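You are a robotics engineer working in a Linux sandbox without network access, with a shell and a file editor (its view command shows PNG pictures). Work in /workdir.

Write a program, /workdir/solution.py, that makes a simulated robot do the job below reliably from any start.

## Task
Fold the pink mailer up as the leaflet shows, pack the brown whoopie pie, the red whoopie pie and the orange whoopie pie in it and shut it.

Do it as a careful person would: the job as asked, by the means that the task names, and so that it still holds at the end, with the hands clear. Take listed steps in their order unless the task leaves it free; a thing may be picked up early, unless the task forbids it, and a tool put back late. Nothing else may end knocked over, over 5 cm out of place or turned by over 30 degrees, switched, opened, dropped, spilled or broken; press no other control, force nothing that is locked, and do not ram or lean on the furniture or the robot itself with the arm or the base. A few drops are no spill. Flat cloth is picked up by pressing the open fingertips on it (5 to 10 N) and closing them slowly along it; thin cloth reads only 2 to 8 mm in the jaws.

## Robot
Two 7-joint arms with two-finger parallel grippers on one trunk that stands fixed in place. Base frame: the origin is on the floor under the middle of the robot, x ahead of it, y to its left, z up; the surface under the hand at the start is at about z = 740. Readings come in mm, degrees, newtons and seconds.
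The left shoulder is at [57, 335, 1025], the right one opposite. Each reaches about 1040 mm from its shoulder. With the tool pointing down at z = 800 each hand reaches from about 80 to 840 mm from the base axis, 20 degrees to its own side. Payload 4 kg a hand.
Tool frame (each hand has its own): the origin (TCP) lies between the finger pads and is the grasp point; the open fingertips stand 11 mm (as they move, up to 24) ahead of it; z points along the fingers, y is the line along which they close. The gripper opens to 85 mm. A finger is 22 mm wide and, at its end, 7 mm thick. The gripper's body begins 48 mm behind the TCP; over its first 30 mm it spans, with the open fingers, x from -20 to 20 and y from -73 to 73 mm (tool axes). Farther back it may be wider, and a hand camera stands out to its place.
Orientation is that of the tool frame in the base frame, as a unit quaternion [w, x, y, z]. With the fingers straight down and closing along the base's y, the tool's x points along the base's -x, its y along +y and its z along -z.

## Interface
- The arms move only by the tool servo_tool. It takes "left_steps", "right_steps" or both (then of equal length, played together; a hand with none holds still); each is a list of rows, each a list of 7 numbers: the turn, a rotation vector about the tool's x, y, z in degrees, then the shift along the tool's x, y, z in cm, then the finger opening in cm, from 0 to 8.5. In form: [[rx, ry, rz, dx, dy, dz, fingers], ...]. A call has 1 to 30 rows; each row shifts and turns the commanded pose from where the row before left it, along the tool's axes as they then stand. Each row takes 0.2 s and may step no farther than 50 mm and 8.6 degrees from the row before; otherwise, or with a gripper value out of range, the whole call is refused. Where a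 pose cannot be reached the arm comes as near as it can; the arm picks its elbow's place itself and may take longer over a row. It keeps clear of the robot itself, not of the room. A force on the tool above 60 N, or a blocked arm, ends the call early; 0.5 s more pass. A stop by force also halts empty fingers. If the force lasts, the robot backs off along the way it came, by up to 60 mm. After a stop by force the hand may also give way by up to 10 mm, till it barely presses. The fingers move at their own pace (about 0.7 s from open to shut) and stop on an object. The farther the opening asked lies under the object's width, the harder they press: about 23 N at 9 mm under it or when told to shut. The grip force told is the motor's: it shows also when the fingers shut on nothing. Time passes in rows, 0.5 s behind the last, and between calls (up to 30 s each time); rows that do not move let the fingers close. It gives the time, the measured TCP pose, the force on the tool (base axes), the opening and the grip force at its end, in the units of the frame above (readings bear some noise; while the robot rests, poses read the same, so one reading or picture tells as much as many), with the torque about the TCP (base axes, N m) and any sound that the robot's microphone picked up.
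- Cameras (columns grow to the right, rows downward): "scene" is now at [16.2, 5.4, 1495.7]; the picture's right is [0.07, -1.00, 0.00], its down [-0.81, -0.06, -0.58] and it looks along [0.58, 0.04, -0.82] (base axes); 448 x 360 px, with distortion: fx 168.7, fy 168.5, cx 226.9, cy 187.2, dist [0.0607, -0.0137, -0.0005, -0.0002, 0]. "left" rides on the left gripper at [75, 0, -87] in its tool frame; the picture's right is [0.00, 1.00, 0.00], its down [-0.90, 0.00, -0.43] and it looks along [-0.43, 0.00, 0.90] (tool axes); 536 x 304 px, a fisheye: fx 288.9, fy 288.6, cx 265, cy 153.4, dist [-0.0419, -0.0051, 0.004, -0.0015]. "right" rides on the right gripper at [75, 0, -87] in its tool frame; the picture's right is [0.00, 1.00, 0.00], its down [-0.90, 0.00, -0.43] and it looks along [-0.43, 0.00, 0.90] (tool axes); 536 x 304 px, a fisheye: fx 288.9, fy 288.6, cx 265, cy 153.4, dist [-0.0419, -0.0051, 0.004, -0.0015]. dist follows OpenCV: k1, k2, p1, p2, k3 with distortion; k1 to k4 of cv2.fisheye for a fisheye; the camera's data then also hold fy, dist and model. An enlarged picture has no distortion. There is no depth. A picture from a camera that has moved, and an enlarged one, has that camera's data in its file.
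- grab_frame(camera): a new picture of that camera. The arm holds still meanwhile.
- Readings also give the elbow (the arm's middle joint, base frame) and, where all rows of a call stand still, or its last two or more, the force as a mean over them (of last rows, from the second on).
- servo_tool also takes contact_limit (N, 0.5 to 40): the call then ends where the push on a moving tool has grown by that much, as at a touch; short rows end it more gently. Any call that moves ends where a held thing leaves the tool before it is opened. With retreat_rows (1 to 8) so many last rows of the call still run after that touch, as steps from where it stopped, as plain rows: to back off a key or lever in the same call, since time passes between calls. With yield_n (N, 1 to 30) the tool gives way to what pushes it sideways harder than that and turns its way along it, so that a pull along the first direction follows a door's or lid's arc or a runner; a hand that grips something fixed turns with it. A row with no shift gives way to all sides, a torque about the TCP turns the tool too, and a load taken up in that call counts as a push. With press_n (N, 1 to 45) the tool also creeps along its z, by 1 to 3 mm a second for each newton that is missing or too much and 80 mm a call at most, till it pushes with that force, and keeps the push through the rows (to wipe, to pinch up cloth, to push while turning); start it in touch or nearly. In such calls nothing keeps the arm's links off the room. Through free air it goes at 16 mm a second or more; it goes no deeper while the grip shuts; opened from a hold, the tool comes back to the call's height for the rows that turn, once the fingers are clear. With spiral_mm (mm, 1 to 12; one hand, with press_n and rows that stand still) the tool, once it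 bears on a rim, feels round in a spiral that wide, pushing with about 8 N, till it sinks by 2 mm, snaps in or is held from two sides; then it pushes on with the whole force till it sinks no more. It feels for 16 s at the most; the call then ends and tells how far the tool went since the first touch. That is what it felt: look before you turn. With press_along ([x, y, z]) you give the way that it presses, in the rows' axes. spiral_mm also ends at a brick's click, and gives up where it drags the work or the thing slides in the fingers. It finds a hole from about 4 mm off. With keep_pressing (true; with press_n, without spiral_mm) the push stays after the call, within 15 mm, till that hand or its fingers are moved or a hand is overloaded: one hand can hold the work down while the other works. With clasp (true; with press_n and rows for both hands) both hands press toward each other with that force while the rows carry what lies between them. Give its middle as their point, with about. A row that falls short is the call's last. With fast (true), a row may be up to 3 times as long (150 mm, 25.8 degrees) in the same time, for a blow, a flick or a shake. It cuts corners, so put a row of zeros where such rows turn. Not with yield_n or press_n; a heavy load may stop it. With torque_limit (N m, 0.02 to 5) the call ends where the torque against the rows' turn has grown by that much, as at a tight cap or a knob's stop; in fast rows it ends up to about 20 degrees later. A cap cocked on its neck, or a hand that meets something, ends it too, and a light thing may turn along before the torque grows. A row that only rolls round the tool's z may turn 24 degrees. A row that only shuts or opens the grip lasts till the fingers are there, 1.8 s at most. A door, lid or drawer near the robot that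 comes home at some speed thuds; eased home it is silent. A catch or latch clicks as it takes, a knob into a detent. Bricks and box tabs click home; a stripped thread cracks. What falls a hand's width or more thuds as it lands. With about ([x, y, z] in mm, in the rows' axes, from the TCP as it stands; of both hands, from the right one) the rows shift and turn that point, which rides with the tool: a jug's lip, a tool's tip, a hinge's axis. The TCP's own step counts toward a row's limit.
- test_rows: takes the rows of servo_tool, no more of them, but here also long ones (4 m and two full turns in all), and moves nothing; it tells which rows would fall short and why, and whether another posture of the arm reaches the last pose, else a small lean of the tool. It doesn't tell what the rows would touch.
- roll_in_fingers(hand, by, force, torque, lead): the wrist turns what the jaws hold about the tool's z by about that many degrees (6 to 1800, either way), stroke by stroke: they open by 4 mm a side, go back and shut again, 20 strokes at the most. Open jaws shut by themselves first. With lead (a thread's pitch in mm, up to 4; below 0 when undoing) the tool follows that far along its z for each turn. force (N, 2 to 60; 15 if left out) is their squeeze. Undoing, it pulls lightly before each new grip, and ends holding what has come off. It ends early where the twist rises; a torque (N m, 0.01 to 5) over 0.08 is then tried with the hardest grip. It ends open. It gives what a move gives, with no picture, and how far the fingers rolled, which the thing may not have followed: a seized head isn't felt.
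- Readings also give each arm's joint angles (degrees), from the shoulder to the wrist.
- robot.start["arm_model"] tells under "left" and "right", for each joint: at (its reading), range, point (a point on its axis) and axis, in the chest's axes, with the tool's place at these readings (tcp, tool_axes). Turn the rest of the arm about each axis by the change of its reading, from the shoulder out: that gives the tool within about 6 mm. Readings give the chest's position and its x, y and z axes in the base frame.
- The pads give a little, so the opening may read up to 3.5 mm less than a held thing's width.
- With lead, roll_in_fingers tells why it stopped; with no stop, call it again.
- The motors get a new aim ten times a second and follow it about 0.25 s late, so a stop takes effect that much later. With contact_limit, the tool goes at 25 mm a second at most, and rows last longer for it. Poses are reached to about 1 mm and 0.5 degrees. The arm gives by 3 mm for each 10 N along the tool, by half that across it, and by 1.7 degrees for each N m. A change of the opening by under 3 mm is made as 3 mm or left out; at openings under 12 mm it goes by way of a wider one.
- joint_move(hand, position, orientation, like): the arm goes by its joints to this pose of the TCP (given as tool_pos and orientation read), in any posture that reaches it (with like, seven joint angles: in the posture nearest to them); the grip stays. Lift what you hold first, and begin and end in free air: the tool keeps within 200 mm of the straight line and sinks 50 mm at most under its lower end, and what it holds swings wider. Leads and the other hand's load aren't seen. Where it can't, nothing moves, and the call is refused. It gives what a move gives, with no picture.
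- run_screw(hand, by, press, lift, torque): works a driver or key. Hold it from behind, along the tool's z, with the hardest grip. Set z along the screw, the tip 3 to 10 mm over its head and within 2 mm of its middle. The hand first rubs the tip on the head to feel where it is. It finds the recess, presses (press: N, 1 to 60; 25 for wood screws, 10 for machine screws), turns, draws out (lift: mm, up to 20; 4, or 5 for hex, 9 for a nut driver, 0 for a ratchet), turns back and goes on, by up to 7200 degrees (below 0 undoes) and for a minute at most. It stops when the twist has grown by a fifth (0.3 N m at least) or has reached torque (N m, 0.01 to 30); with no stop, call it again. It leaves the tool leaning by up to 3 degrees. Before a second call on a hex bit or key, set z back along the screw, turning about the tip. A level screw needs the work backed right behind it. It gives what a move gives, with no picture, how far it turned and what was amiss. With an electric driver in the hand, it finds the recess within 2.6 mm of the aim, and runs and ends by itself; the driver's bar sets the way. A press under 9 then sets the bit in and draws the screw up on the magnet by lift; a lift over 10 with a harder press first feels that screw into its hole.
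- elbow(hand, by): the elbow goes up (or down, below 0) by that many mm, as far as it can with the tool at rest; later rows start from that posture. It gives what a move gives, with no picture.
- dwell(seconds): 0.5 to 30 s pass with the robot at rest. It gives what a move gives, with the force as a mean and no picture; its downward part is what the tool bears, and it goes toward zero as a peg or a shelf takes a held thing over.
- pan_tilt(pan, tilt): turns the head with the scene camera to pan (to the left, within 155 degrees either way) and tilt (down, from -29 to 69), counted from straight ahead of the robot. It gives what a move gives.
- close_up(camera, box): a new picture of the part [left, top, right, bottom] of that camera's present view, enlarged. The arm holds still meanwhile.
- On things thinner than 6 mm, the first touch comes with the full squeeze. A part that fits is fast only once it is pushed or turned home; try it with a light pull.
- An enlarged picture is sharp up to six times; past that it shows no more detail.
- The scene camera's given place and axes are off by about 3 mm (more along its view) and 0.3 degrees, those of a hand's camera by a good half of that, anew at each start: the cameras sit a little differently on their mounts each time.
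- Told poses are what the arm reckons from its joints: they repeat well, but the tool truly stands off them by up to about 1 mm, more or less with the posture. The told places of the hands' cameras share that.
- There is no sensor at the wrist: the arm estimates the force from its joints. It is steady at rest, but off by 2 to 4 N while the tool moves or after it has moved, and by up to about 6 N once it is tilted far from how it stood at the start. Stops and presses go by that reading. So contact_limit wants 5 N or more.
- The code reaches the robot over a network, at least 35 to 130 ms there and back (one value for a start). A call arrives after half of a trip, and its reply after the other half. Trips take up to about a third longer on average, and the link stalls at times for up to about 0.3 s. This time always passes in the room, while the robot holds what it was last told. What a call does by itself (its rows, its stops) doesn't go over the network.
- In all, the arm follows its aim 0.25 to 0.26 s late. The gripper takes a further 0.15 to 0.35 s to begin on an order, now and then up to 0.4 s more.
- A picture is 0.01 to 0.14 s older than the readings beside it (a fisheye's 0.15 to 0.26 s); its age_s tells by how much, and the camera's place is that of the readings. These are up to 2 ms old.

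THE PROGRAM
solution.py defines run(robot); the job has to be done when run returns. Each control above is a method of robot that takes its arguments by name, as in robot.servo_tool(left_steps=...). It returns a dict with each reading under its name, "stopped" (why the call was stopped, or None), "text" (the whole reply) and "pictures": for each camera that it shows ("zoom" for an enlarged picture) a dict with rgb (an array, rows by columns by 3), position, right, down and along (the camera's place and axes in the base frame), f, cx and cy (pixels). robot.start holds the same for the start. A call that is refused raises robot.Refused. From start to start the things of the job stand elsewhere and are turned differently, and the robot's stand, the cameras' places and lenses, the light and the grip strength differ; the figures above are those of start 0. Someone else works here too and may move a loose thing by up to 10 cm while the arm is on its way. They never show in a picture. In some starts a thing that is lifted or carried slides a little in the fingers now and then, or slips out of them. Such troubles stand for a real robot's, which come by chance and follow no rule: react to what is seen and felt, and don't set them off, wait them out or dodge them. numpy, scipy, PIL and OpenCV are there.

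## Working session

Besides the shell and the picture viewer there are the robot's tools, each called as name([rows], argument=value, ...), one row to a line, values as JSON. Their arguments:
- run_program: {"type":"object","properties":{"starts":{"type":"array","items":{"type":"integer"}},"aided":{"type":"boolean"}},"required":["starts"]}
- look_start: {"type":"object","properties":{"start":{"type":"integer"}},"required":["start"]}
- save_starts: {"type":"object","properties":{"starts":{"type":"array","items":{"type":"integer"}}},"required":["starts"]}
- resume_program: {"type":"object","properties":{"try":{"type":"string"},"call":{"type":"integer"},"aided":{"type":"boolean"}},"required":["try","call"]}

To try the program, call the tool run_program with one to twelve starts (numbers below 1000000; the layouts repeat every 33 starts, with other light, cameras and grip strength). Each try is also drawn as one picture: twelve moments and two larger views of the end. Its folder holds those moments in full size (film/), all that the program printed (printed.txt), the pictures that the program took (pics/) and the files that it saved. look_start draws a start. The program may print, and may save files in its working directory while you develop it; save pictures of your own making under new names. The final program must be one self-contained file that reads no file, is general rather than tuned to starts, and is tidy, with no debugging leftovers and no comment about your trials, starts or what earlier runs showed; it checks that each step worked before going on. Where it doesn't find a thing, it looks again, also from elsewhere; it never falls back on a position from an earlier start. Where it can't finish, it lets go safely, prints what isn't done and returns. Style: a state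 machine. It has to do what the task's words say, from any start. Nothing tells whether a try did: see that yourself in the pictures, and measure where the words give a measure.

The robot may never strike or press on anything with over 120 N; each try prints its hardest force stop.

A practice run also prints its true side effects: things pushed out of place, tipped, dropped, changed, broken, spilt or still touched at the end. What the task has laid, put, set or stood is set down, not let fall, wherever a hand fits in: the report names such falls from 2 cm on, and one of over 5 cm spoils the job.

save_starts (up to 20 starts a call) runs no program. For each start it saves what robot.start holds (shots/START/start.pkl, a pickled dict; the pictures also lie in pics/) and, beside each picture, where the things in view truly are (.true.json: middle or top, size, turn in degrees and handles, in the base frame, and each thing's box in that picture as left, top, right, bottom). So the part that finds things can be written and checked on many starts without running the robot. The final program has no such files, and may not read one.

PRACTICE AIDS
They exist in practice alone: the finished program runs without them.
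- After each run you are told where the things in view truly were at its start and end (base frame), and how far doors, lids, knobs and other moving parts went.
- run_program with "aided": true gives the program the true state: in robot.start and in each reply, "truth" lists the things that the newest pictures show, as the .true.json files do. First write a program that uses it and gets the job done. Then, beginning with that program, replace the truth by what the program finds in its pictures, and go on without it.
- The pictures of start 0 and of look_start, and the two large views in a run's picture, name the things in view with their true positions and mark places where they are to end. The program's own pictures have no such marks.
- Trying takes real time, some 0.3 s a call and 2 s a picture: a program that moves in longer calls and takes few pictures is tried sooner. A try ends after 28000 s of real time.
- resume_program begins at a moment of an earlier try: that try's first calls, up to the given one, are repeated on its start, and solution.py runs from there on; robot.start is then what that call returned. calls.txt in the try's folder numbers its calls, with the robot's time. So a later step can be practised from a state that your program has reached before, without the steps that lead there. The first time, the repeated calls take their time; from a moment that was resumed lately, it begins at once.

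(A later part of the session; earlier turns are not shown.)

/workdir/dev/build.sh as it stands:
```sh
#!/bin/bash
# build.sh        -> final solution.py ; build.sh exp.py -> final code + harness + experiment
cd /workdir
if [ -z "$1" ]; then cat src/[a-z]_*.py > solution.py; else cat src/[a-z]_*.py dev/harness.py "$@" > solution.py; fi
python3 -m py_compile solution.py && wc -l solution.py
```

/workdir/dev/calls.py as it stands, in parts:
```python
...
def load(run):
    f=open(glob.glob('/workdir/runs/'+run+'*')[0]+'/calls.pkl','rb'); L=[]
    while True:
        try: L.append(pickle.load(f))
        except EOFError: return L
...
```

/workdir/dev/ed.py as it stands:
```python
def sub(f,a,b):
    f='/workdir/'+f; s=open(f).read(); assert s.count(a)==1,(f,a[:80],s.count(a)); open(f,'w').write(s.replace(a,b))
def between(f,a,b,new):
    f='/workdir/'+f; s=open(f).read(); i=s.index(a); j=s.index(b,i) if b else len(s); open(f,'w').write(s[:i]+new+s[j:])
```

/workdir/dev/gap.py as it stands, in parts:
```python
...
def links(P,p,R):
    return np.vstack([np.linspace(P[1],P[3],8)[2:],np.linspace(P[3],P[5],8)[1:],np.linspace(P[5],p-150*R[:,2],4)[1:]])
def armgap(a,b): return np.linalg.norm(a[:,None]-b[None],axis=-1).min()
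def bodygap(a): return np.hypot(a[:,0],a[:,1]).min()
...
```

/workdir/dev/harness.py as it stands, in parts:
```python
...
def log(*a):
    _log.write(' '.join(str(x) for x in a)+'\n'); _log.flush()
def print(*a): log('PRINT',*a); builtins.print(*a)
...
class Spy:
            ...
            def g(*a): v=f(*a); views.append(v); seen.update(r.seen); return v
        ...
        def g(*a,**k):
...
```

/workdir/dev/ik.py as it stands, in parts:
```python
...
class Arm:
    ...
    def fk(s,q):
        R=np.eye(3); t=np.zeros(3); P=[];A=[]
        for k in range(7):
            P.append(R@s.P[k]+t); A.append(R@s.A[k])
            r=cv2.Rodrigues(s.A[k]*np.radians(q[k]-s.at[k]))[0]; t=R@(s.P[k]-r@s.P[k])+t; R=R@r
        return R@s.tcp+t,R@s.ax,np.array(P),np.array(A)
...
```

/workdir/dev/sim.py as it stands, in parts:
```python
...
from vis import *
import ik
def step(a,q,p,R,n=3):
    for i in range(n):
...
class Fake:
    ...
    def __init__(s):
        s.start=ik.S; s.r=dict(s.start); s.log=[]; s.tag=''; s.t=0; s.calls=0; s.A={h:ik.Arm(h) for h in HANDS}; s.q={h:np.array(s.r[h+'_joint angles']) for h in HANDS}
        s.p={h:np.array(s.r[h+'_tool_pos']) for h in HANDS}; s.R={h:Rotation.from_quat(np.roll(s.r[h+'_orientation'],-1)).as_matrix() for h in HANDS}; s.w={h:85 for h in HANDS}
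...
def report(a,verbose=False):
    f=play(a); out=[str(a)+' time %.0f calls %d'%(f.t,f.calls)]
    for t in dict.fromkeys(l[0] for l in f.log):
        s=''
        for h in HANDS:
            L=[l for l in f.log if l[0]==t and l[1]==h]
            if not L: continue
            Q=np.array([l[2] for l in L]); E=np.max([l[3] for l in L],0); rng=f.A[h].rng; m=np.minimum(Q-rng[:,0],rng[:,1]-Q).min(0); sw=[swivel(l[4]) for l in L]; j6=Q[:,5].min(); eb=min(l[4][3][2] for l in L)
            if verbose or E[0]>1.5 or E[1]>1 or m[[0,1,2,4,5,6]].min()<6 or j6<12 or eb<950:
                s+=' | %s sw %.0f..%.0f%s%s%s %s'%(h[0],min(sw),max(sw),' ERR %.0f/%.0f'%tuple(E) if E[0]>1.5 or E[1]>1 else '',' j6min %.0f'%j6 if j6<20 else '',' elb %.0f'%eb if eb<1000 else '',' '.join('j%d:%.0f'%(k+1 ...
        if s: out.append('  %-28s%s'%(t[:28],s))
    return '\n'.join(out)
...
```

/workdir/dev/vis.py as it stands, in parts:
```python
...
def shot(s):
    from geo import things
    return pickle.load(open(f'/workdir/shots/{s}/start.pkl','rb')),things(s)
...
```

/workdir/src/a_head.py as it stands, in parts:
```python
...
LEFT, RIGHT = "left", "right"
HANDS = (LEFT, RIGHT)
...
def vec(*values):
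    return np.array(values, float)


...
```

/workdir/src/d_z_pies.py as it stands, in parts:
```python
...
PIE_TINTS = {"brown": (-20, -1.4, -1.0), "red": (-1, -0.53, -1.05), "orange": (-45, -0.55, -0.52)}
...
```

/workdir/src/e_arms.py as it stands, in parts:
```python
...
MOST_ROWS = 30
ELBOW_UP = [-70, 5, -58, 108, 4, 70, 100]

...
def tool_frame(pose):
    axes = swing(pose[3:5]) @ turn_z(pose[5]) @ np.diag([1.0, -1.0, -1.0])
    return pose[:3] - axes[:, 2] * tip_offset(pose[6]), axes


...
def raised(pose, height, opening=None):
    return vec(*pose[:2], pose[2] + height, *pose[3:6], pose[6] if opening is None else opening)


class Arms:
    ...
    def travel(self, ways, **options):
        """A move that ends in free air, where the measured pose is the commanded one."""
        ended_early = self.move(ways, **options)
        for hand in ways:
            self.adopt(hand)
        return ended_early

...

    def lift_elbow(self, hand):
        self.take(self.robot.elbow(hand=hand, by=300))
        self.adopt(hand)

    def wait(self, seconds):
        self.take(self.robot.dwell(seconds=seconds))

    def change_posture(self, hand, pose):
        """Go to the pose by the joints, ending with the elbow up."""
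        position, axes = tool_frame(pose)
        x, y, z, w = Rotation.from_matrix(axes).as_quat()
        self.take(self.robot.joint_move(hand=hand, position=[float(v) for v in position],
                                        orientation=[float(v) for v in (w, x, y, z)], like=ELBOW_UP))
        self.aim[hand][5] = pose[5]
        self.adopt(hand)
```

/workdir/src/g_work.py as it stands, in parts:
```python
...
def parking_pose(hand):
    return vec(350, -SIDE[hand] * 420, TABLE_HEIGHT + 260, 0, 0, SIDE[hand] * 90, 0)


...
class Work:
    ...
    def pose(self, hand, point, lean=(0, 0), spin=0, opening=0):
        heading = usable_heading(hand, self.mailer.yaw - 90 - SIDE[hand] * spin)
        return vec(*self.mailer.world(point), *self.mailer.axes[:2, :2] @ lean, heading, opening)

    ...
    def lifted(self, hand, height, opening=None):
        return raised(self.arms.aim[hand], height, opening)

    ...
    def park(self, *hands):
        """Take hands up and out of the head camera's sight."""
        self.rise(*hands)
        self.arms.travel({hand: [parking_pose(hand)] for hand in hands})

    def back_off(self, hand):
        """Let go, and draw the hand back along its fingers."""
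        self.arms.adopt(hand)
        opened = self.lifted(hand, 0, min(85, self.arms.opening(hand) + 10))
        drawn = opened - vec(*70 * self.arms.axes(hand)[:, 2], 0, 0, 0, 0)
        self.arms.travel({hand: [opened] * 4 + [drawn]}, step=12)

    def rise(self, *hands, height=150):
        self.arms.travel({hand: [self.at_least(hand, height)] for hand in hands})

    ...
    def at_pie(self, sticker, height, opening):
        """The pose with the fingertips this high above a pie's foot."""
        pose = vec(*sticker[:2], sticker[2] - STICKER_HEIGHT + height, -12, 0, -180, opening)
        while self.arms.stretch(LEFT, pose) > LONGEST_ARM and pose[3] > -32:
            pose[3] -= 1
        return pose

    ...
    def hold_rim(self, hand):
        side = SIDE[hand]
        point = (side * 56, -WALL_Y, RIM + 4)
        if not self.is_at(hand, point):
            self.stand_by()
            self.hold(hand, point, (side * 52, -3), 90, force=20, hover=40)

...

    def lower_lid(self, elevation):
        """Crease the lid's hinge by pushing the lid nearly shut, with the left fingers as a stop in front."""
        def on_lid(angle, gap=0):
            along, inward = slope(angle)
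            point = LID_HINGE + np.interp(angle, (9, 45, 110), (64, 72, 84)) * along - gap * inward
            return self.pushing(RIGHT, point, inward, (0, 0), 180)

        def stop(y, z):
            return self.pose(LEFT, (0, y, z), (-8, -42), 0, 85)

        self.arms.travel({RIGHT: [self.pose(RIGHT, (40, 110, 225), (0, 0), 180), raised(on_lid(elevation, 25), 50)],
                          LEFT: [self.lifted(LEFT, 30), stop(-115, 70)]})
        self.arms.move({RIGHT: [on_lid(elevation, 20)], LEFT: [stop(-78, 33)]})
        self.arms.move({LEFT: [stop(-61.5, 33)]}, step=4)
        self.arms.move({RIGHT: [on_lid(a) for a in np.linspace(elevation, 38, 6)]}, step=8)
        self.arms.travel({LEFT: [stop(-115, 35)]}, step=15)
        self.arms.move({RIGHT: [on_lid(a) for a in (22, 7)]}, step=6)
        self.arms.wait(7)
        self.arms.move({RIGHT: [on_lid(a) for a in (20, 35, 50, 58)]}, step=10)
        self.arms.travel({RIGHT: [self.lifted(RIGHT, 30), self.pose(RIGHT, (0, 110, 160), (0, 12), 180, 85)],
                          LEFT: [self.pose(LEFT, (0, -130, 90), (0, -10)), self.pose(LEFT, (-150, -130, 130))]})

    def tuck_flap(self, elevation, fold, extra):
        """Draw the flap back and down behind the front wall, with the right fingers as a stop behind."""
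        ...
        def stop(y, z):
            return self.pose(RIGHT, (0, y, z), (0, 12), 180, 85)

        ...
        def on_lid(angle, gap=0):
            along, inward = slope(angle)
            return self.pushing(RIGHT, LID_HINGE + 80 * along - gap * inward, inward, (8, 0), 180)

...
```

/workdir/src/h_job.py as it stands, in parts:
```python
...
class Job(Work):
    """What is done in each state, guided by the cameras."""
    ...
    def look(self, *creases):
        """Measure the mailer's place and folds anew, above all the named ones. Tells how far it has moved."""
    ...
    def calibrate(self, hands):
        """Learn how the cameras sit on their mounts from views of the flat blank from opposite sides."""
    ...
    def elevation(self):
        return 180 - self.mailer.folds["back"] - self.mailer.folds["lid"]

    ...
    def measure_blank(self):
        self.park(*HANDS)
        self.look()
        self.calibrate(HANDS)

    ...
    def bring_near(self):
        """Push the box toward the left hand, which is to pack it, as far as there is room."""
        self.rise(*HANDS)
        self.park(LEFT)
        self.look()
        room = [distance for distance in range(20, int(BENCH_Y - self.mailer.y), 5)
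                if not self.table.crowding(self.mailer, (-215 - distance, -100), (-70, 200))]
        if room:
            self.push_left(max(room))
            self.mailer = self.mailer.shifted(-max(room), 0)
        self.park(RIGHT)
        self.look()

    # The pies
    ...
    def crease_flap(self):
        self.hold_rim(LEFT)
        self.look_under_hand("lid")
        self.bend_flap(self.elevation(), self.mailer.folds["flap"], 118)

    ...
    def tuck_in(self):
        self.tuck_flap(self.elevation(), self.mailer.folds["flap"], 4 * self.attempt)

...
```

```bash
cd /workdir && cat dev/calls.py; python3 - <<'E'
import sys; sys.path.insert(0,'dev')
import calls
for run,rs in(('063_start43',[(317,320),(342,347),(363,367)]),('063_start46',[(402,405),(427,431),(448,452)])):
    for n,name,k,R,st,tx in calls.load(run):
        if any(a<=n<=b for a,b in rs): print(n,name,R['left'][4],R['left'][1],st, repr(tx[:150]) if st else '')
E
ls runs/063_start43; 
```

```text
import pickle,sys,glob,numpy as np
def load(run):
    f=open(glob.glob('/workdir/runs/'+run+'*')[0]+'/calls.pkl','rb'); L=[]
    while True:
        try: L.append(pickle.load(f))
        except EOFError: return L
if __name__=='__main__':
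    np.set_printoptions(precision=0,suppress=True,linewidth=200)
    a,b=int(sys.argv[2]),int(sys.argv[3])
    for n,name,k,R,st,tx in load(sys.argv[1]):
        if a<=n<=b: print(n,name[:5],*['%s j%s p%s f%s'%(h[0],np.array(R[h][0]),np.array(R[h][1]),np.array(R[h][3])) for h in R if h[0] in sys.argv[4]],(st or '')[:30])
317 servo_tool 54.0 [477.8, 44.4, 776.7] stopped in row 6 (left hand): the held thing left the tool; the commanded pose is now the measured one 't: 569.8\nleft_tool_pos: [477.8, 44.4, 776.7]\nleft_orientation: [0.106, -0.002, 0.994, 0.0]\nleft_contact_force: [-0.7, 0.1, -1.4]\nleft_mean force: [-0.'
318 servo_tool 48.8 [477.9, 44.2, 789.5] stopped in row 2 (left hand): the held thing left the tool; the commanded pose is now the measured one 't: 571.3\nleft_tool_pos: [477.9, 44.2, 789.5]\nleft_orientation: [0.106, -0.002, 0.994, 0.0]\nleft_contact_force: [-1.0, 0.5, -1.7]\nleft_wrist_torque: [-'
319 servo_tool 48.0 [474.3, -3.3, 824.8] stopped in row 5 (left hand): the held thing left the tool; the commanded pose is now the measured one 't: 572.6\nleft_tool_pos: [474.3, -3.3, 824.8]\nleft_orientation: [0.106, -0.002, 0.994, 0.002]\nleft_contact_force: [-0.5, -0.2, -1.7]\nleft_wrist_torque:'
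320 servo_tool 57.6 [459.6, -3.9, 891.5] None 
342 servo_tool 47.2 [478.7, 36.1, 777.7] None 
343 servo_tool 47.2 [478.9, 35.8, 788.3] None 
344 servo_tool 47.2 [534.4, -205.7, 813.0] None 
345 servo_tool 47.2 [533.8, -205.4, 773.1] None 
346 servo_tool 56.8 [534.5, -205.5, 772.0] None 
347 servo_tool 56.8 [528.8, -205.0, 808.5] None 
363 servo_tool 47.2 [556.5, 71.9, 777.5] None 
364 servo_tool 46.8 [556.5, 71.7, 788.9] None 
365 servo_tool 46.8 [529.9, -261.5, 814.3] None 
366 servo_tool 46.8 [529.7, -261.8, 774.9] None 
367 servo_tool 56.4 [529.7, -261.8, 773.7] None 
402 servo_tool 48.8 [888.4, 136.5, 774.4] None 
403 servo_tool 49.7 [888.5, 136.3, 786.8] stopped in row 2 (left hand): the held thing left the tool; the commanded pose is now the measured one 't: 720.9\nleft_tool_pos: [888.5, 136.3, 786.8]\nleft_orientation: [0.227, 0.0, 0.974, -0.001]\nleft_contact_force: [1.3, 0.9, 1.6]\nleft_wrist_torque: [-0'
404 servo_tool 47.1 [834.0, 125.5, 826.0] stopped in row 6 (left hand): the held thing left the tool; the commanded pose is now the measured one 't: 722.7\nleft_tool_pos: [834.0, 125.5, 826.0]\nleft_orientation: [0.216, 0.001, 0.976, -0.004]\nleft_contact_force: [1.5, 1.1, 0.7]\nleft_wrist_torque: ['
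405 servo_tool 57.3 [805.1, 126.7, 887.4] None 
427 servo_tool 48.3 [883.9, 130.9, 774.5] None 
428 servo_tool 48.3 [883.5, 131.8, 785.3] None 
429 servo_tool 48.3 [552.0, -99.5, 812.0] None 
430 servo_tool 48.3 [552.0, -99.4, 772.0] None 
431 servo_tool 56.4 [552.3, -99.1, 771.3] None 
448 servo_tool 48.3 [814.1, 162.8, 778.5] None 
449 servo_tool 48.3 [813.3, 162.1, 789.7] None 
450 servo_tool 48.3 [550.4, -154.3, 814.8] None 
451 servo_tool 48.3 [551.1, -154.3, 775.4] None 
452 servo_tool 56.4 [551.0, -154.4, 774.0] None 
calls.pkl
calls.txt
film
film.png
joints.txt
log.txt
look_012.pkl
look_018.pkl
look_028.pkl
look_033.pkl
look_044.pkl
look_049.pkl
look_059.pkl
look_064.pkl
look_077.pkl
look_080.pkl
look_092.pkl
look_095.pkl
look_107.pkl
look_115.pkl
look_128.pkl
look_135.pkl
look_146.pkl
look_153.pkl
look_156.pkl
look_163.pkl
look_174.pkl
look_181.pkl
look_184.pkl
look_191.pkl
look_194.pkl
look_208.pkl
look_216.pkl
look_219.pkl
look_232.pkl
look_247.pkl
look_261.pkl
look_269.pkl
look_272.pkl
look_286.pkl
look_297.pkl
look_307.pkl
look_330.pkl
look_355.pkl
look_376.pkl
look_389.pkl
look_407.pkl
look_429.pkl
look_438.pkl
look_449.pkl
look_458.pkl
look_469.pkl
look_472.pkl
look_483.pkl
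look_496.pkl
look_508.pkl
look_517.pkl
look_525.pkl
pics
printed.txt
solution.py
state_000_find_the_mailer.pkl
state_013_lay_the_blank_at_the_tables_edge.pkl
state_059_measure_the_blank.pkl
state_077_raise_the_back_wall.pkl
state_107_raise_the_front_wall.pkl
state_128_push_the_mailer_back_from_the_edge.pkl
state_135_turn_the_right_front_ear_in.pkl
state_153_turn_the_right_back_ear_in.pkl
state_163_turn_the_left_front_ear_in.pkl
state_181_turn_the_left_back_ear_in.pkl
state_191_raise_the_left_side.pkl
state_216_roll_the_left_side_in.pkl
state_232_lock_the_left_side.pkl
state_236_raise_the_right_side.pkl
state_269_roll_the_right_side_in.pkl
state_286_lock_the_right_side.pkl
state_290_bring_the_box_near_the_pies.pkl
state_307_pack_the_brown_pie.pkl
state_327_pack_the_brown_pie.pkl
state_355_pack_the_red_pie.pkl
state_376_pack_the_orange_pie.pkl
state_386_pack_the_orange_pie.pkl
state_404_pack_the_orange_pie.pkl
state_429_turn_the_left_wing_in.pkl
state_449_turn_the_right_wing_in.pkl
state_469_crease_the_flap.pkl
state_483_lower_the_lid.pkl
state_496_tuck_the_flap_in.pkl
state_505_tuck_the_flap_in.pkl
state_517_press_the_lid_shut.pkl
```

```bash
cd /workdir && python3 - <<'E'
import sys; sys.path.insert(0,'dev')
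from ed import *
f='dev/sim.py'
sub(f,"import ik\n","import ik,gap\n")
sub(f,"            s.t+=.2\n","            s.t+=.2\n            L={h:gap.links(*[s.A[h].fk(s.q[h])[j] for j in(2,0,1)]) for h in HANDS}; s.gaps.append((s.tag,gap.armgap(L[LEFT],L[RIGHT]),gap.bodygap(L[LEFT]),gap.bodygap(L[RIGHT])))\n")
sub(f,"s.log=[];","s.log=[]; s.gaps=[];")
sub(f,"        if s: out","        g=np.min([x[1:] for x in f.gaps if x[0]==t],0)\n        if verbose or g[0]<135 or g[1:].min()<110: s+=' || gap %.0f body %.0f %.0f'%tuple(g)\n        if s: out")
E
time python3 dev/sim.py -v 397,-235,505,-235; cat dev/ik.py | head -30
```

```text
(397.0, -235.0, 505.0, -235.0) time 638 calls 247
  measure the blank            | l sw -45..-2  | r sw 2..25  || gap 243 body 303 342
  raise the back wall          | l sw 1..70 j6min -4  | r sw 1..24 j6:13 || gap 233 body 14 348
  raise the front wall         | l sw 14..39 j6min 1 j3:14 | r sw -20..6  || gap 230 body 9 372
  push the mailer back from th | l sw 21..25  || gap 198 body 74 378
  turn the right front ear in  | l sw 16..57  | r sw -20..36  || gap 268 body 142 378
  turn the right back ear in   | r sw 35..39  || gap 269 body 143 439
  turn the left front ear in   | l sw 9..57 j3:7 j7:6 | r sw -11..36  || gap 268 body 142 338
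  turn the left back ear in    | l sw 10..15 j3:7 || gap 269 body 297 353
  raise the left side          | l sw 8..35 j1:14 j3:5 || gap 211 body 234 353
  roll the left side in        | l sw 7..27 ERR 149/20 j1:11 j3:4 j7:3 || gap 150 body 187 353
  lock the left side           | l sw 26..26  || gap 169 body 186 353
  raise the right side         | l sw 13..55 j3:15 | r sw -11..34  || gap 159 body 144 337
  roll the right side in       | r sw -24..31  || gap 150 body 145 317
  lock the right side          | r sw -24..-23  || gap 169 body 145 313
  bring the box near the pies  | l sw 6..56 j7:14 | r sw -25..-1  || gap 159 body 134 299
  pack the brown pie           | l sw 5..18 j1:8 j3:1 j7:0 || gap 199 body 208 341
  pack the red pie             | l sw 7..16 j3:5 j7:8 || gap 181 body 206 341
  pack the orange pie          | l sw 10..16 j3:8 || gap 196 body 195 341
  turn the left wing in        | l sw 4..16 j1:3 j3:0 | r sw -14..-1 j7:8 || gap 202 body 205 341
  turn the right wing in       | l sw 4..9 j1:6 j3:1 | r sw -14..9 j6:3 j7:11 || gap 428 body 296 389
  crease the flap              | r sw -14..7 j6min -68 j6:3 || gap 226 body 297 299
  lower the lid                | l sw 4..61 j6min 8 j3:1 j7:0 | r sw -45..-7 j6min -13  || gap 73 body 13 270
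  tuck the flap in             | l sw 39..59  | r sw -45..-44  || gap 17 body 4 313
  press the lid shut           | r sw -45..-20  || gap 93 body 104 281
import numpy as np,pickle,cv2
from scipy.spatial.transform import Rotation as Ro
S=pickle.load(open('/workdir/shots/17/start.pkl','rb'))
class Arm:
    def __init__(s,h):
        m=S['arm_model'][h]; s.h=h; s.at=np.array(m['at']); s.rng=np.array(m['range']); s.P=np.array(m['point'])+S['chest position']; s.A=np.array(m['axis']); s.A/=np.linalg.norm(s.A,axis=1)[:,None]
        s.tcp=np.array(m['tcp'])+S['chest position']; s.ax=np.array(m['tool_axes']).T; s.q=np.array([-70,5,-58,108,4,70,100.])
    def fk(s,q):
        R=np.eye(3); t=np.zeros(3); P=[];A=[]
        for k in range(7):
            P.append(R@s.P[k]+t); A.append(R@s.A[k])
            r=cv2.Rodrigues(s.A[k]*np.radians(q[k]-s.at[k]))[0]; t=R@(s.P[k]-r@s.P[k])+t; R=R@r
        return R@s.tcp+t,R@s.ax,np.array(P),np.array(A)
    def solve(s,p,R,it=6):
        q=s.q.copy()
        for i in range(it*4):
            p0,R0,P,A=s.fk(q); e=np.r_[(p-p0)/300,cv2.Rodrigues(R@R0.T)[0][:,0]]
            if i>=it and np.abs(e).max()<2e-3: break
            J=np.vstack([np.cross(A,p0-P).T/300,A.T])
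            m=np.minimum(q-s.rng[:,0],s.rng[:,1]-q); sg=np.sign(s.rng.mean(1)-q)
            g=np.r_[np.cross(A[:3],P[3]-P[:3])[:,2]/400,0,0,0,0]*.15+sg*np.maximum(0,1-m/20)**2*.6*np.array([1,1,1,0,1,1,1])
            free=np.ones(7,bool)
            for _ in range(3):
                Jf=J*free; Ji=Jf.T@np.linalg.inv(Jf@Jf.T+1e-4*np.eye(6)); d=Ji@e+(np.eye(7)-Ji@Jf)@(g*free)*(i<it); d=np.degrees(d); d*=min(1,8/np.abs(d).max())
                bad=((q+d<s.rng[:,0])|(q+d>s.rng[:,1]))&free
                if not bad.any(): break
                free&=~bad
            q=np.clip(q+d,*s.rng.T)
        s.q=q; p0,R0,P,A=s.fk(q); s.pts=P
        return np.linalg.norm(p-p0),np.degrees(np.linalg.norm(cv2.Rodrigues(R@R0.T)[0]))
real	0m3.799s
user	0m3.930s
sys	0m0.055s
```

```bash
cd /workdir && cat > dev/real.py <<'E'
# real.py RUN : swivel, joint margins and gaps per state of a real run
import sys,glob,re,numpy as np; sys.path.insert(0,'/workdir/dev')
import calls,ik,gap
def unit(v): return v/np.linalg.norm(v)
def swivel(P):
    u=unit(P[5]-P[1]); e=P[3]-P[1]; up=unit(np.array([0,0,1.])-u*u[2]); return np.degrees(np.arctan2(np.cross(up,e)@u,up@e))
A={h:ik.Arm(h) for h in('left','right')}
v='-v' in sys.argv
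for run in [a for a in sys.argv[1:] if a!='-v']:
  for d in sorted(glob.glob('/workdir/runs/'+run+'*')):
    print(d.split('/')[-1])
    st=[(int(l.split()[0]),l.split('== ')[1].strip()) for l in open(d+'/log.txt') if ' == ' in l]; C=calls.load(d.split('/')[-1])
    for (a,name),(b,_) in zip(st,st[1:]+[(9999,'')]):
        R=[c[3] for c in C if a<c[0]<=b]
        if not R: continue
        s=''; L={}; bad=False
        for h in A:
            Q=np.array([r[h][0] for r in R]); F=[A[h].fk(q) for q in Q]; L[h]=[gap.links(f[2],f[0],f[1]) for f in F]; sw=[swivel(f[2]) for f in F]; rng=A[h].rng
            m=np.minimum(Q-rng[:,0],rng[:,1]-Q).min(0); j6=Q[:,5].min(); bad|=m[[0,1,2,4,5,6]].min()<6 or j6<8
            s+=' | %s %.0f..%.0f>%.0f%s %s'%(h[0],min(sw),max(sw),sw[-1],' j6min %.0f'%j6 if j6<20 else '',' '.join('j%d:%.0f'%(k+1,m[k]) for k in(0,1,2,4,5,6) if m[k]<15))
        g=min(gap.armgap(x,y) for x,y in zip(L['left'],L['right'])); bl,br=(min(map(gap.bodygap,L[h])) for h in A)
        if v or bad or g<125 or min(bl,br)<100: print('  %-26s%s || gap %.0f body %.0f %.0f'%(name[:26],s,g,bl,br))
E
python3 dev/real.py -v 063_start43; python3 dev/real.py 063_start46 063_start35 063_start40
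```

```text
063_start43
  find the mailer            | l -4..-4>-4  | r -2..57>1  || gap 676 body 344 342
  lay the blank at the table | l -35..-4>-33  | r -3..14>14 j6min 14  || gap 164 body 249 342
  measure the blank          | l -57..-3>-57  | r -0..20>1  || gap 194 body 278 342
  raise the back wall        | l -38..-34>-34  | r -2..20>5 j6:1 || gap 208 body 147 354
  raise the front wall       | l -42..-34>-39  | r -26..-19>-26  || gap 197 body 147 377
  push the mailer back from  | l -61..-58>-59  | r -26..-26>-26  || gap 159 body 262 386
  turn the right front ear i | l -60..35>33 j7:-0 | r -26..32>30  || gap 269 body 186 386
  turn the right back ear in | l 33..33>33 j7:3 | r 32..35>32  || gap 272 body 187 440
  turn the left front ear in | l -51..34>-51 j6min -11 j7:0 | r -12..32>-7  || gap 268 body 188 344
  turn the left back ear in  | l -51..-47>-49 j6min 0  | r -7..-7>-7  || gap 271 body 364 361
  raise the left side        | l -46..-12>-43 j6min 16  | r -7..-7>-7  || gap 209 body 315 361
  roll the left side in      | l -63..-29>-30 j6min 17  | r -7..-7>-7  || gap 150 body 287 361
  lock the left side         | l -30..-29>-30  | r -7..-7>-7  || gap 167 body 291 361
  raise the right side       | l -42..35>32 j7:-1 | r -12..34>33  || gap 158 body 192 345
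  roll the right side in     | l 32..32>32 j7:3 | r -23..-15>-23  || gap 154 body 192 334
  lock the right side        | l 32..32>32 j7:3 | r -24..-23>-24  || gap 171 body 193 332
  bring the box near the pie | l 0..41>1 j7:-0 | r -24..28>3 j6min 8  || gap 162 body 190 323
  pack the brown pie         | l -4..5>-4  | r -0..5>5  || gap 418 body 267 336
  pack the brown pie         | l -55..-33>-54  | r 5..5>5  || gap 215 body 284 344
  pack the red pie           | l -56..-49>-56  | r 5..5>5  || gap 206 body 276 344
  pack the orange pie        | l -92..-4>-4 j7:-1 | r -0..5>4  || gap 678 body 344 334
  pack the orange pie        | l -93..-4>-4 j7:-0 | r -1..5>5  || gap 217 body 288 332
  pack the orange pie        | l -58..-33>-58  | r 5..5>5  || gap 214 body 289 344
  turn the left wing in      | l -86..-58>-85  | r 5..47>47  || gap 213 body 293 344
  turn the right wing in     | l -85..-59>-60 j6min 10  | r 41..46>43 j6:11 || gap 430 body 386 436
  crease the flap            | l -60..-60>-60 j6min 10  | r -54..24>-30 j6min -61  || gap 227 body 387 183
  lower the lid              | l -21..18>-21 j6min -2  | r -11..-8>-11  || gap 174 body 77 334
  tuck the flap in           | l -17..21>-5  | r -12..4>4  || gap 74 body 114 341
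  tuck the flap in           | l -48..-34>-48  | r 14..15>15  || gap 123 body 264 369
  press the lid shut         | l -48..-9>-9  | r 8..37>8  || gap 208 body 341 348
063_start46
  turn the left front ear in | l -53..27>-53 j6min -2  | r -14..33>-9  || gap 269 body 211 322
  turn the left back ear in  | l -55..-51>-53 j6min 6  | r -9..-9>-9  || gap 272 body 393 338
  crease the flap            | l -60..-60>-60 j6min 11  | r -71..25>-38 j6min -44  || gap 230 body 409 111
  lower the lid              | l -5..29>-5 j6min -12  | r -11..4>4  || gap 222 body 48 330
  lower the lid              | l -55..-4>-4 j6min -37 j1:-0 j7:-1 | r 2..42>5  || gap 331 body 343 342
  lower the lid              | l -53..29>-4 j6min -11  | r 4..42>4  || gap 266 body 46 343
  lower the lid              | l -53..29>14 j6min -12 j7:4 | r 4..41>7  || gap 217 body 44 336
  tuck the flap in           | l 12..29>12 j6min 14 j7:10 | r 6..6>6  || gap 135 body 68 349
063_start35
  raise the back wall        | l -37..-33>-33  | r 7..34>18 j6:5 || gap 211 body 161 371
  turn the right front ear i | l -56..53>52 j7:-0 | r -17..45>44  || gap 267 body 169 396
  turn the right back ear in | l 52..52>52 j7:3 | r 46..48>46  || gap 271 body 169 446
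  turn the left front ear in | l -9..52>-6 j7:-1 | r -7..46>-2  || gap 267 body 176 354
  roll the left side in      | l -51..-11>-12 j6min 14 j7:3 | r -2..-1>-1  || gap 153 body 254 373
  raise the right side       | l -29..59>-4 j7:-0 | r -7..44>5  || gap 161 body 156 344
  raise the right side       | l -43..39>-4 j7:-1 | r 5..43>5  || gap 296 body 178 344
  raise the right side       | l -43..34>-4 j7:2 | r 5..45>6  || gap 300 body 181 345
  raise the right side       | l -43..33>-4 j7:5 | r 5..45>5  || gap 291 body 180 345
063_start40
  raise the back wall        | l -29..-20>-20  | r -19..-1>-14 j6:11 || gap 194 body 67 311
  raise the front wall       | l -29..-20>-22  | r -40..-36>-40  || gap 199 body 85 356
  turn the left front ear in | l -56..25>-56 j6min -10 j7:12 | r -22..12>-20  || gap 268 body 202 297
  turn the left back ear in  | l -58..-50>-55 j6min -0  | r -20..-20>-20  || gap 273 body 392 320
```

```bash
cd /workdir && python3 dev/calls.py 063_start46 427 427 l; python3 dev/calls.py 063_start46 469 469 l; cat > /tmp/t.py <<'E'
import sys; sys.path.insert(0,'/workdir/dev')
from sim import *
f=Fake(); J=Job(f); a=f.A[LEFT]
def at_swivel(q,p,R,target):
    q=step(a,q,p,R,60)[0]
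    for i in range(200):
        p0,R0,P,A=a.fk(q); s=swivel(P)
        if abs(s-target)<1: break
        Jm=np.vstack([np.cross(A,p0-P).T/500,A.T]); n=np.linalg.svd(Jm)[2][-1]
        s2=swivel(a.fk(q+0.1*n)[2]); q=step(a,q+1.5*n*np.sign((s2-s)*(target-s)),p,R,3)[0]
    return q
a.rng=a.rng*np.array([1,1,1,1,1,1,1.5])[:,None]
out=[]
for s in range(33):
    T=shot(s)[1]
    for c in PIE_TINTS:
        x,y=T[c+' whoopie pie']['centre'][:2]; out.append((np.degrees(np.arctan2(335-y,57-x))%360,x,y,s))
for b,x,y,s in sorted(out)[::-1][:14:2]+[(190,600,400,0)]:
    p,R=tool_frame(J.at_pie(vec(x,y,785),7,47))
    print(s,'%.0f'%b,x,y,[at_swivel(vec(0,40,-20,90,10,50,140),p,R,t)[6].round() for t in(0,-20,-40,-60)])
E
python3 /tmp/t.py
```

```text
427 servo l j[  8.  84. -58.  22.  71.  63. 149.] p[884. 131. 774.] f[ 1. -1.  2.] 
469 servo l j[ -9.  72. -60.  62.  68.  66. 133.] p[733. 187. 777.] f[2. 1. 2.] 
3 177 698.0 305.0 [np.float64(177.0), np.float64(157.0), np.float64(142.0), np.float64(134.0)]
16 175 686.0 280.0 [np.float64(174.0), np.float64(152.0), np.float64(137.0), np.float64(130.0)]
23 174 683.0 269.0 [np.float64(173.0), np.float64(151.0), np.float64(136.0), np.float64(128.0)]
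11 172 713.0 243.0 [np.float64(170.0), np.float64(152.0), np.float64(139.0), np.float64(131.0)]
21 172 695.0 242.0 [np.float64(170.0), np.float64(150.0), np.float64(136.0), np.float64(128.0)]
21 171 777.0 224.0 [np.float64(170.0), np.float64(158.0), np.float64(149.0), np.float64(142.0)]
21 171 859.0 206.0 [np.float64(170.0), np.float64(165.0), np.float64(161.0), np.float64(158.0)]
0 190 600 400 [np.float64(192.0), np.float64(158.0), np.float64(139.0), np.float64(131.0)]
```

```bash
cd /workdir && python3 - <<'E'
import sys; sys.path.insert(0,'dev')
from ed import *
f='src/e_arms.py'
sub(f,"ELBOW_UP = [-70, 5, -58, 108, 4, 70, 100]","ELBOW_OUT = [-89, 24, -94, 109, 24, 74, 77]")
sub(f,"like=ELBOW_UP","like=ELBOW_OUT")
sub(f,"ending with the elbow up.","ending with the elbow up and outward.")
between(f,"    def lift_elbow","    def wait","")
f='src/g_work.py'
sub(f,'''    def back_off(self, hand):''','''    def square_up(self, *hands):
        """Park hands and bring their arms into the posture that keeps them off the trunk and each other."""
        self.park(*hands)
        for hand in hands:
            self.arms.change_posture(hand, parking_pose(hand))

    def back_off(self, hand):''')
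sub(f,'''    def lower_lid(self, elevation):''','''    def flank_lid(self):
        """The left hand before the box and the right one behind its lid."""
        self.arms.travel({LEFT: [self.pose(LEFT, (-150, -130, 130))],
                          RIGHT: [self.pose(RIGHT, (40, 130, 245), (0, 0), 180)]})

    def lower_lid(self, elevation):''')
sub(f,'''        self.arms.travel({RIGHT: [self.pose(RIGHT, (40, 110, 225), (0, 0), 180), raised(on_lid(elevation, 25), 50)],
                          LEFT: [self.lifted(LEFT, 30), stop(-115, 70)]})
''','''        self.arms.travel({RIGHT: [raised(on_lid(elevation, 25), 50)], LEFT: [stop(-115, 70)]})
''')
sub(f,'''        self.arms.travel({RIGHT: [self.lifted(RIGHT, 30), self.pose(RIGHT, (0, 110, 160), (0, 12), 180, 85)],''','''        self.arms.travel({RIGHT: [self.lifted(RIGHT, 30), self.pose(RIGHT, (0, 110, 160), (0, 12), 180)],''')
f='src/h_job.py'
sub(f,'''        self.hold_rim(LEFT)
        self.lower_lid(self.elevation())
''','''        self.square_up(*HANDS)
        self.flank_lid()
        self.look("lid")
        self.lower_lid(self.elevation())
''')
sub(f,'''        self.tuck_flap(self''','''        self.square_up(*HANDS)
        self.flank_lid()
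        self.look("lid", "flap")
        self.tuck_flap(self''')
sub(f,'''        self.rise(*HANDS)
        self.park(LEFT)
        self.look()
''','''        self.rise(*HANDS)
        self.square_up(LEFT)
        self.look()
''')
sub(f,'''        self.park(RIGHT)
        self.look()
''','''        self.square_up(RIGHT)
        self.look()
''')
sub(f,'''        self.park(*HANDS)
        self.look()
        self.calibrate(HANDS)''','''        self.square_up(*HANDS)
        self.look()
        self.calibrate(HANDS)''')
E
grep -n "def rise" -A3 src/g_work.py; python3 dev/sim.py -v 397,-235,505,-235 | tail -12
```

```text
98:    def rise(self, *hands, height=150):
99-        self.arms.travel({hand: [self.at_least(hand, height)] for hand in hands})
100-
101-    def hover_over(self, hand, point, sense):
  roll the right side in       | r sw -19..41  || gap 150 body 136 326
  lock the right side          | r sw -20..-18  || gap 169 body 136 322
  bring the box near the pies  | l sw 7..63  | r sw -20..-0  || gap 159 body 120 311
  pack the brown pie           | l sw -60..-33  || gap 199 body 278 381
  pack the red pie             | l sw -60..-54  || gap 181 body 273 381
  pack the orange pie          | l sw -59..-54  || gap 196 body 292 381
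  turn the left wing in        | l sw -89..-58  | r sw 33..69  || gap 202 body 290 381
  turn the right wing in       | l sw -86..-43 j6min -5  | r sw 68..70 j6:7 || gap 428 body 370 442
  crease the flap              | r sw 13..70 j6:10 || gap 226 body 370 358
  lower the lid                | l sw -64..-30 j6min 1  | r sw -3..32 j6min 8  || gap 171 body 235 316
  tuck the flap in             | l sw -52..-24  | r sw 28..33  || gap 125 body 254 377
  press the lid shut           | r sw 26..61  || gap 201 body 339 379
```

```bash
cd /workdir && dev/build.sh dev/none.py
```

```text
1895 solution.py
```

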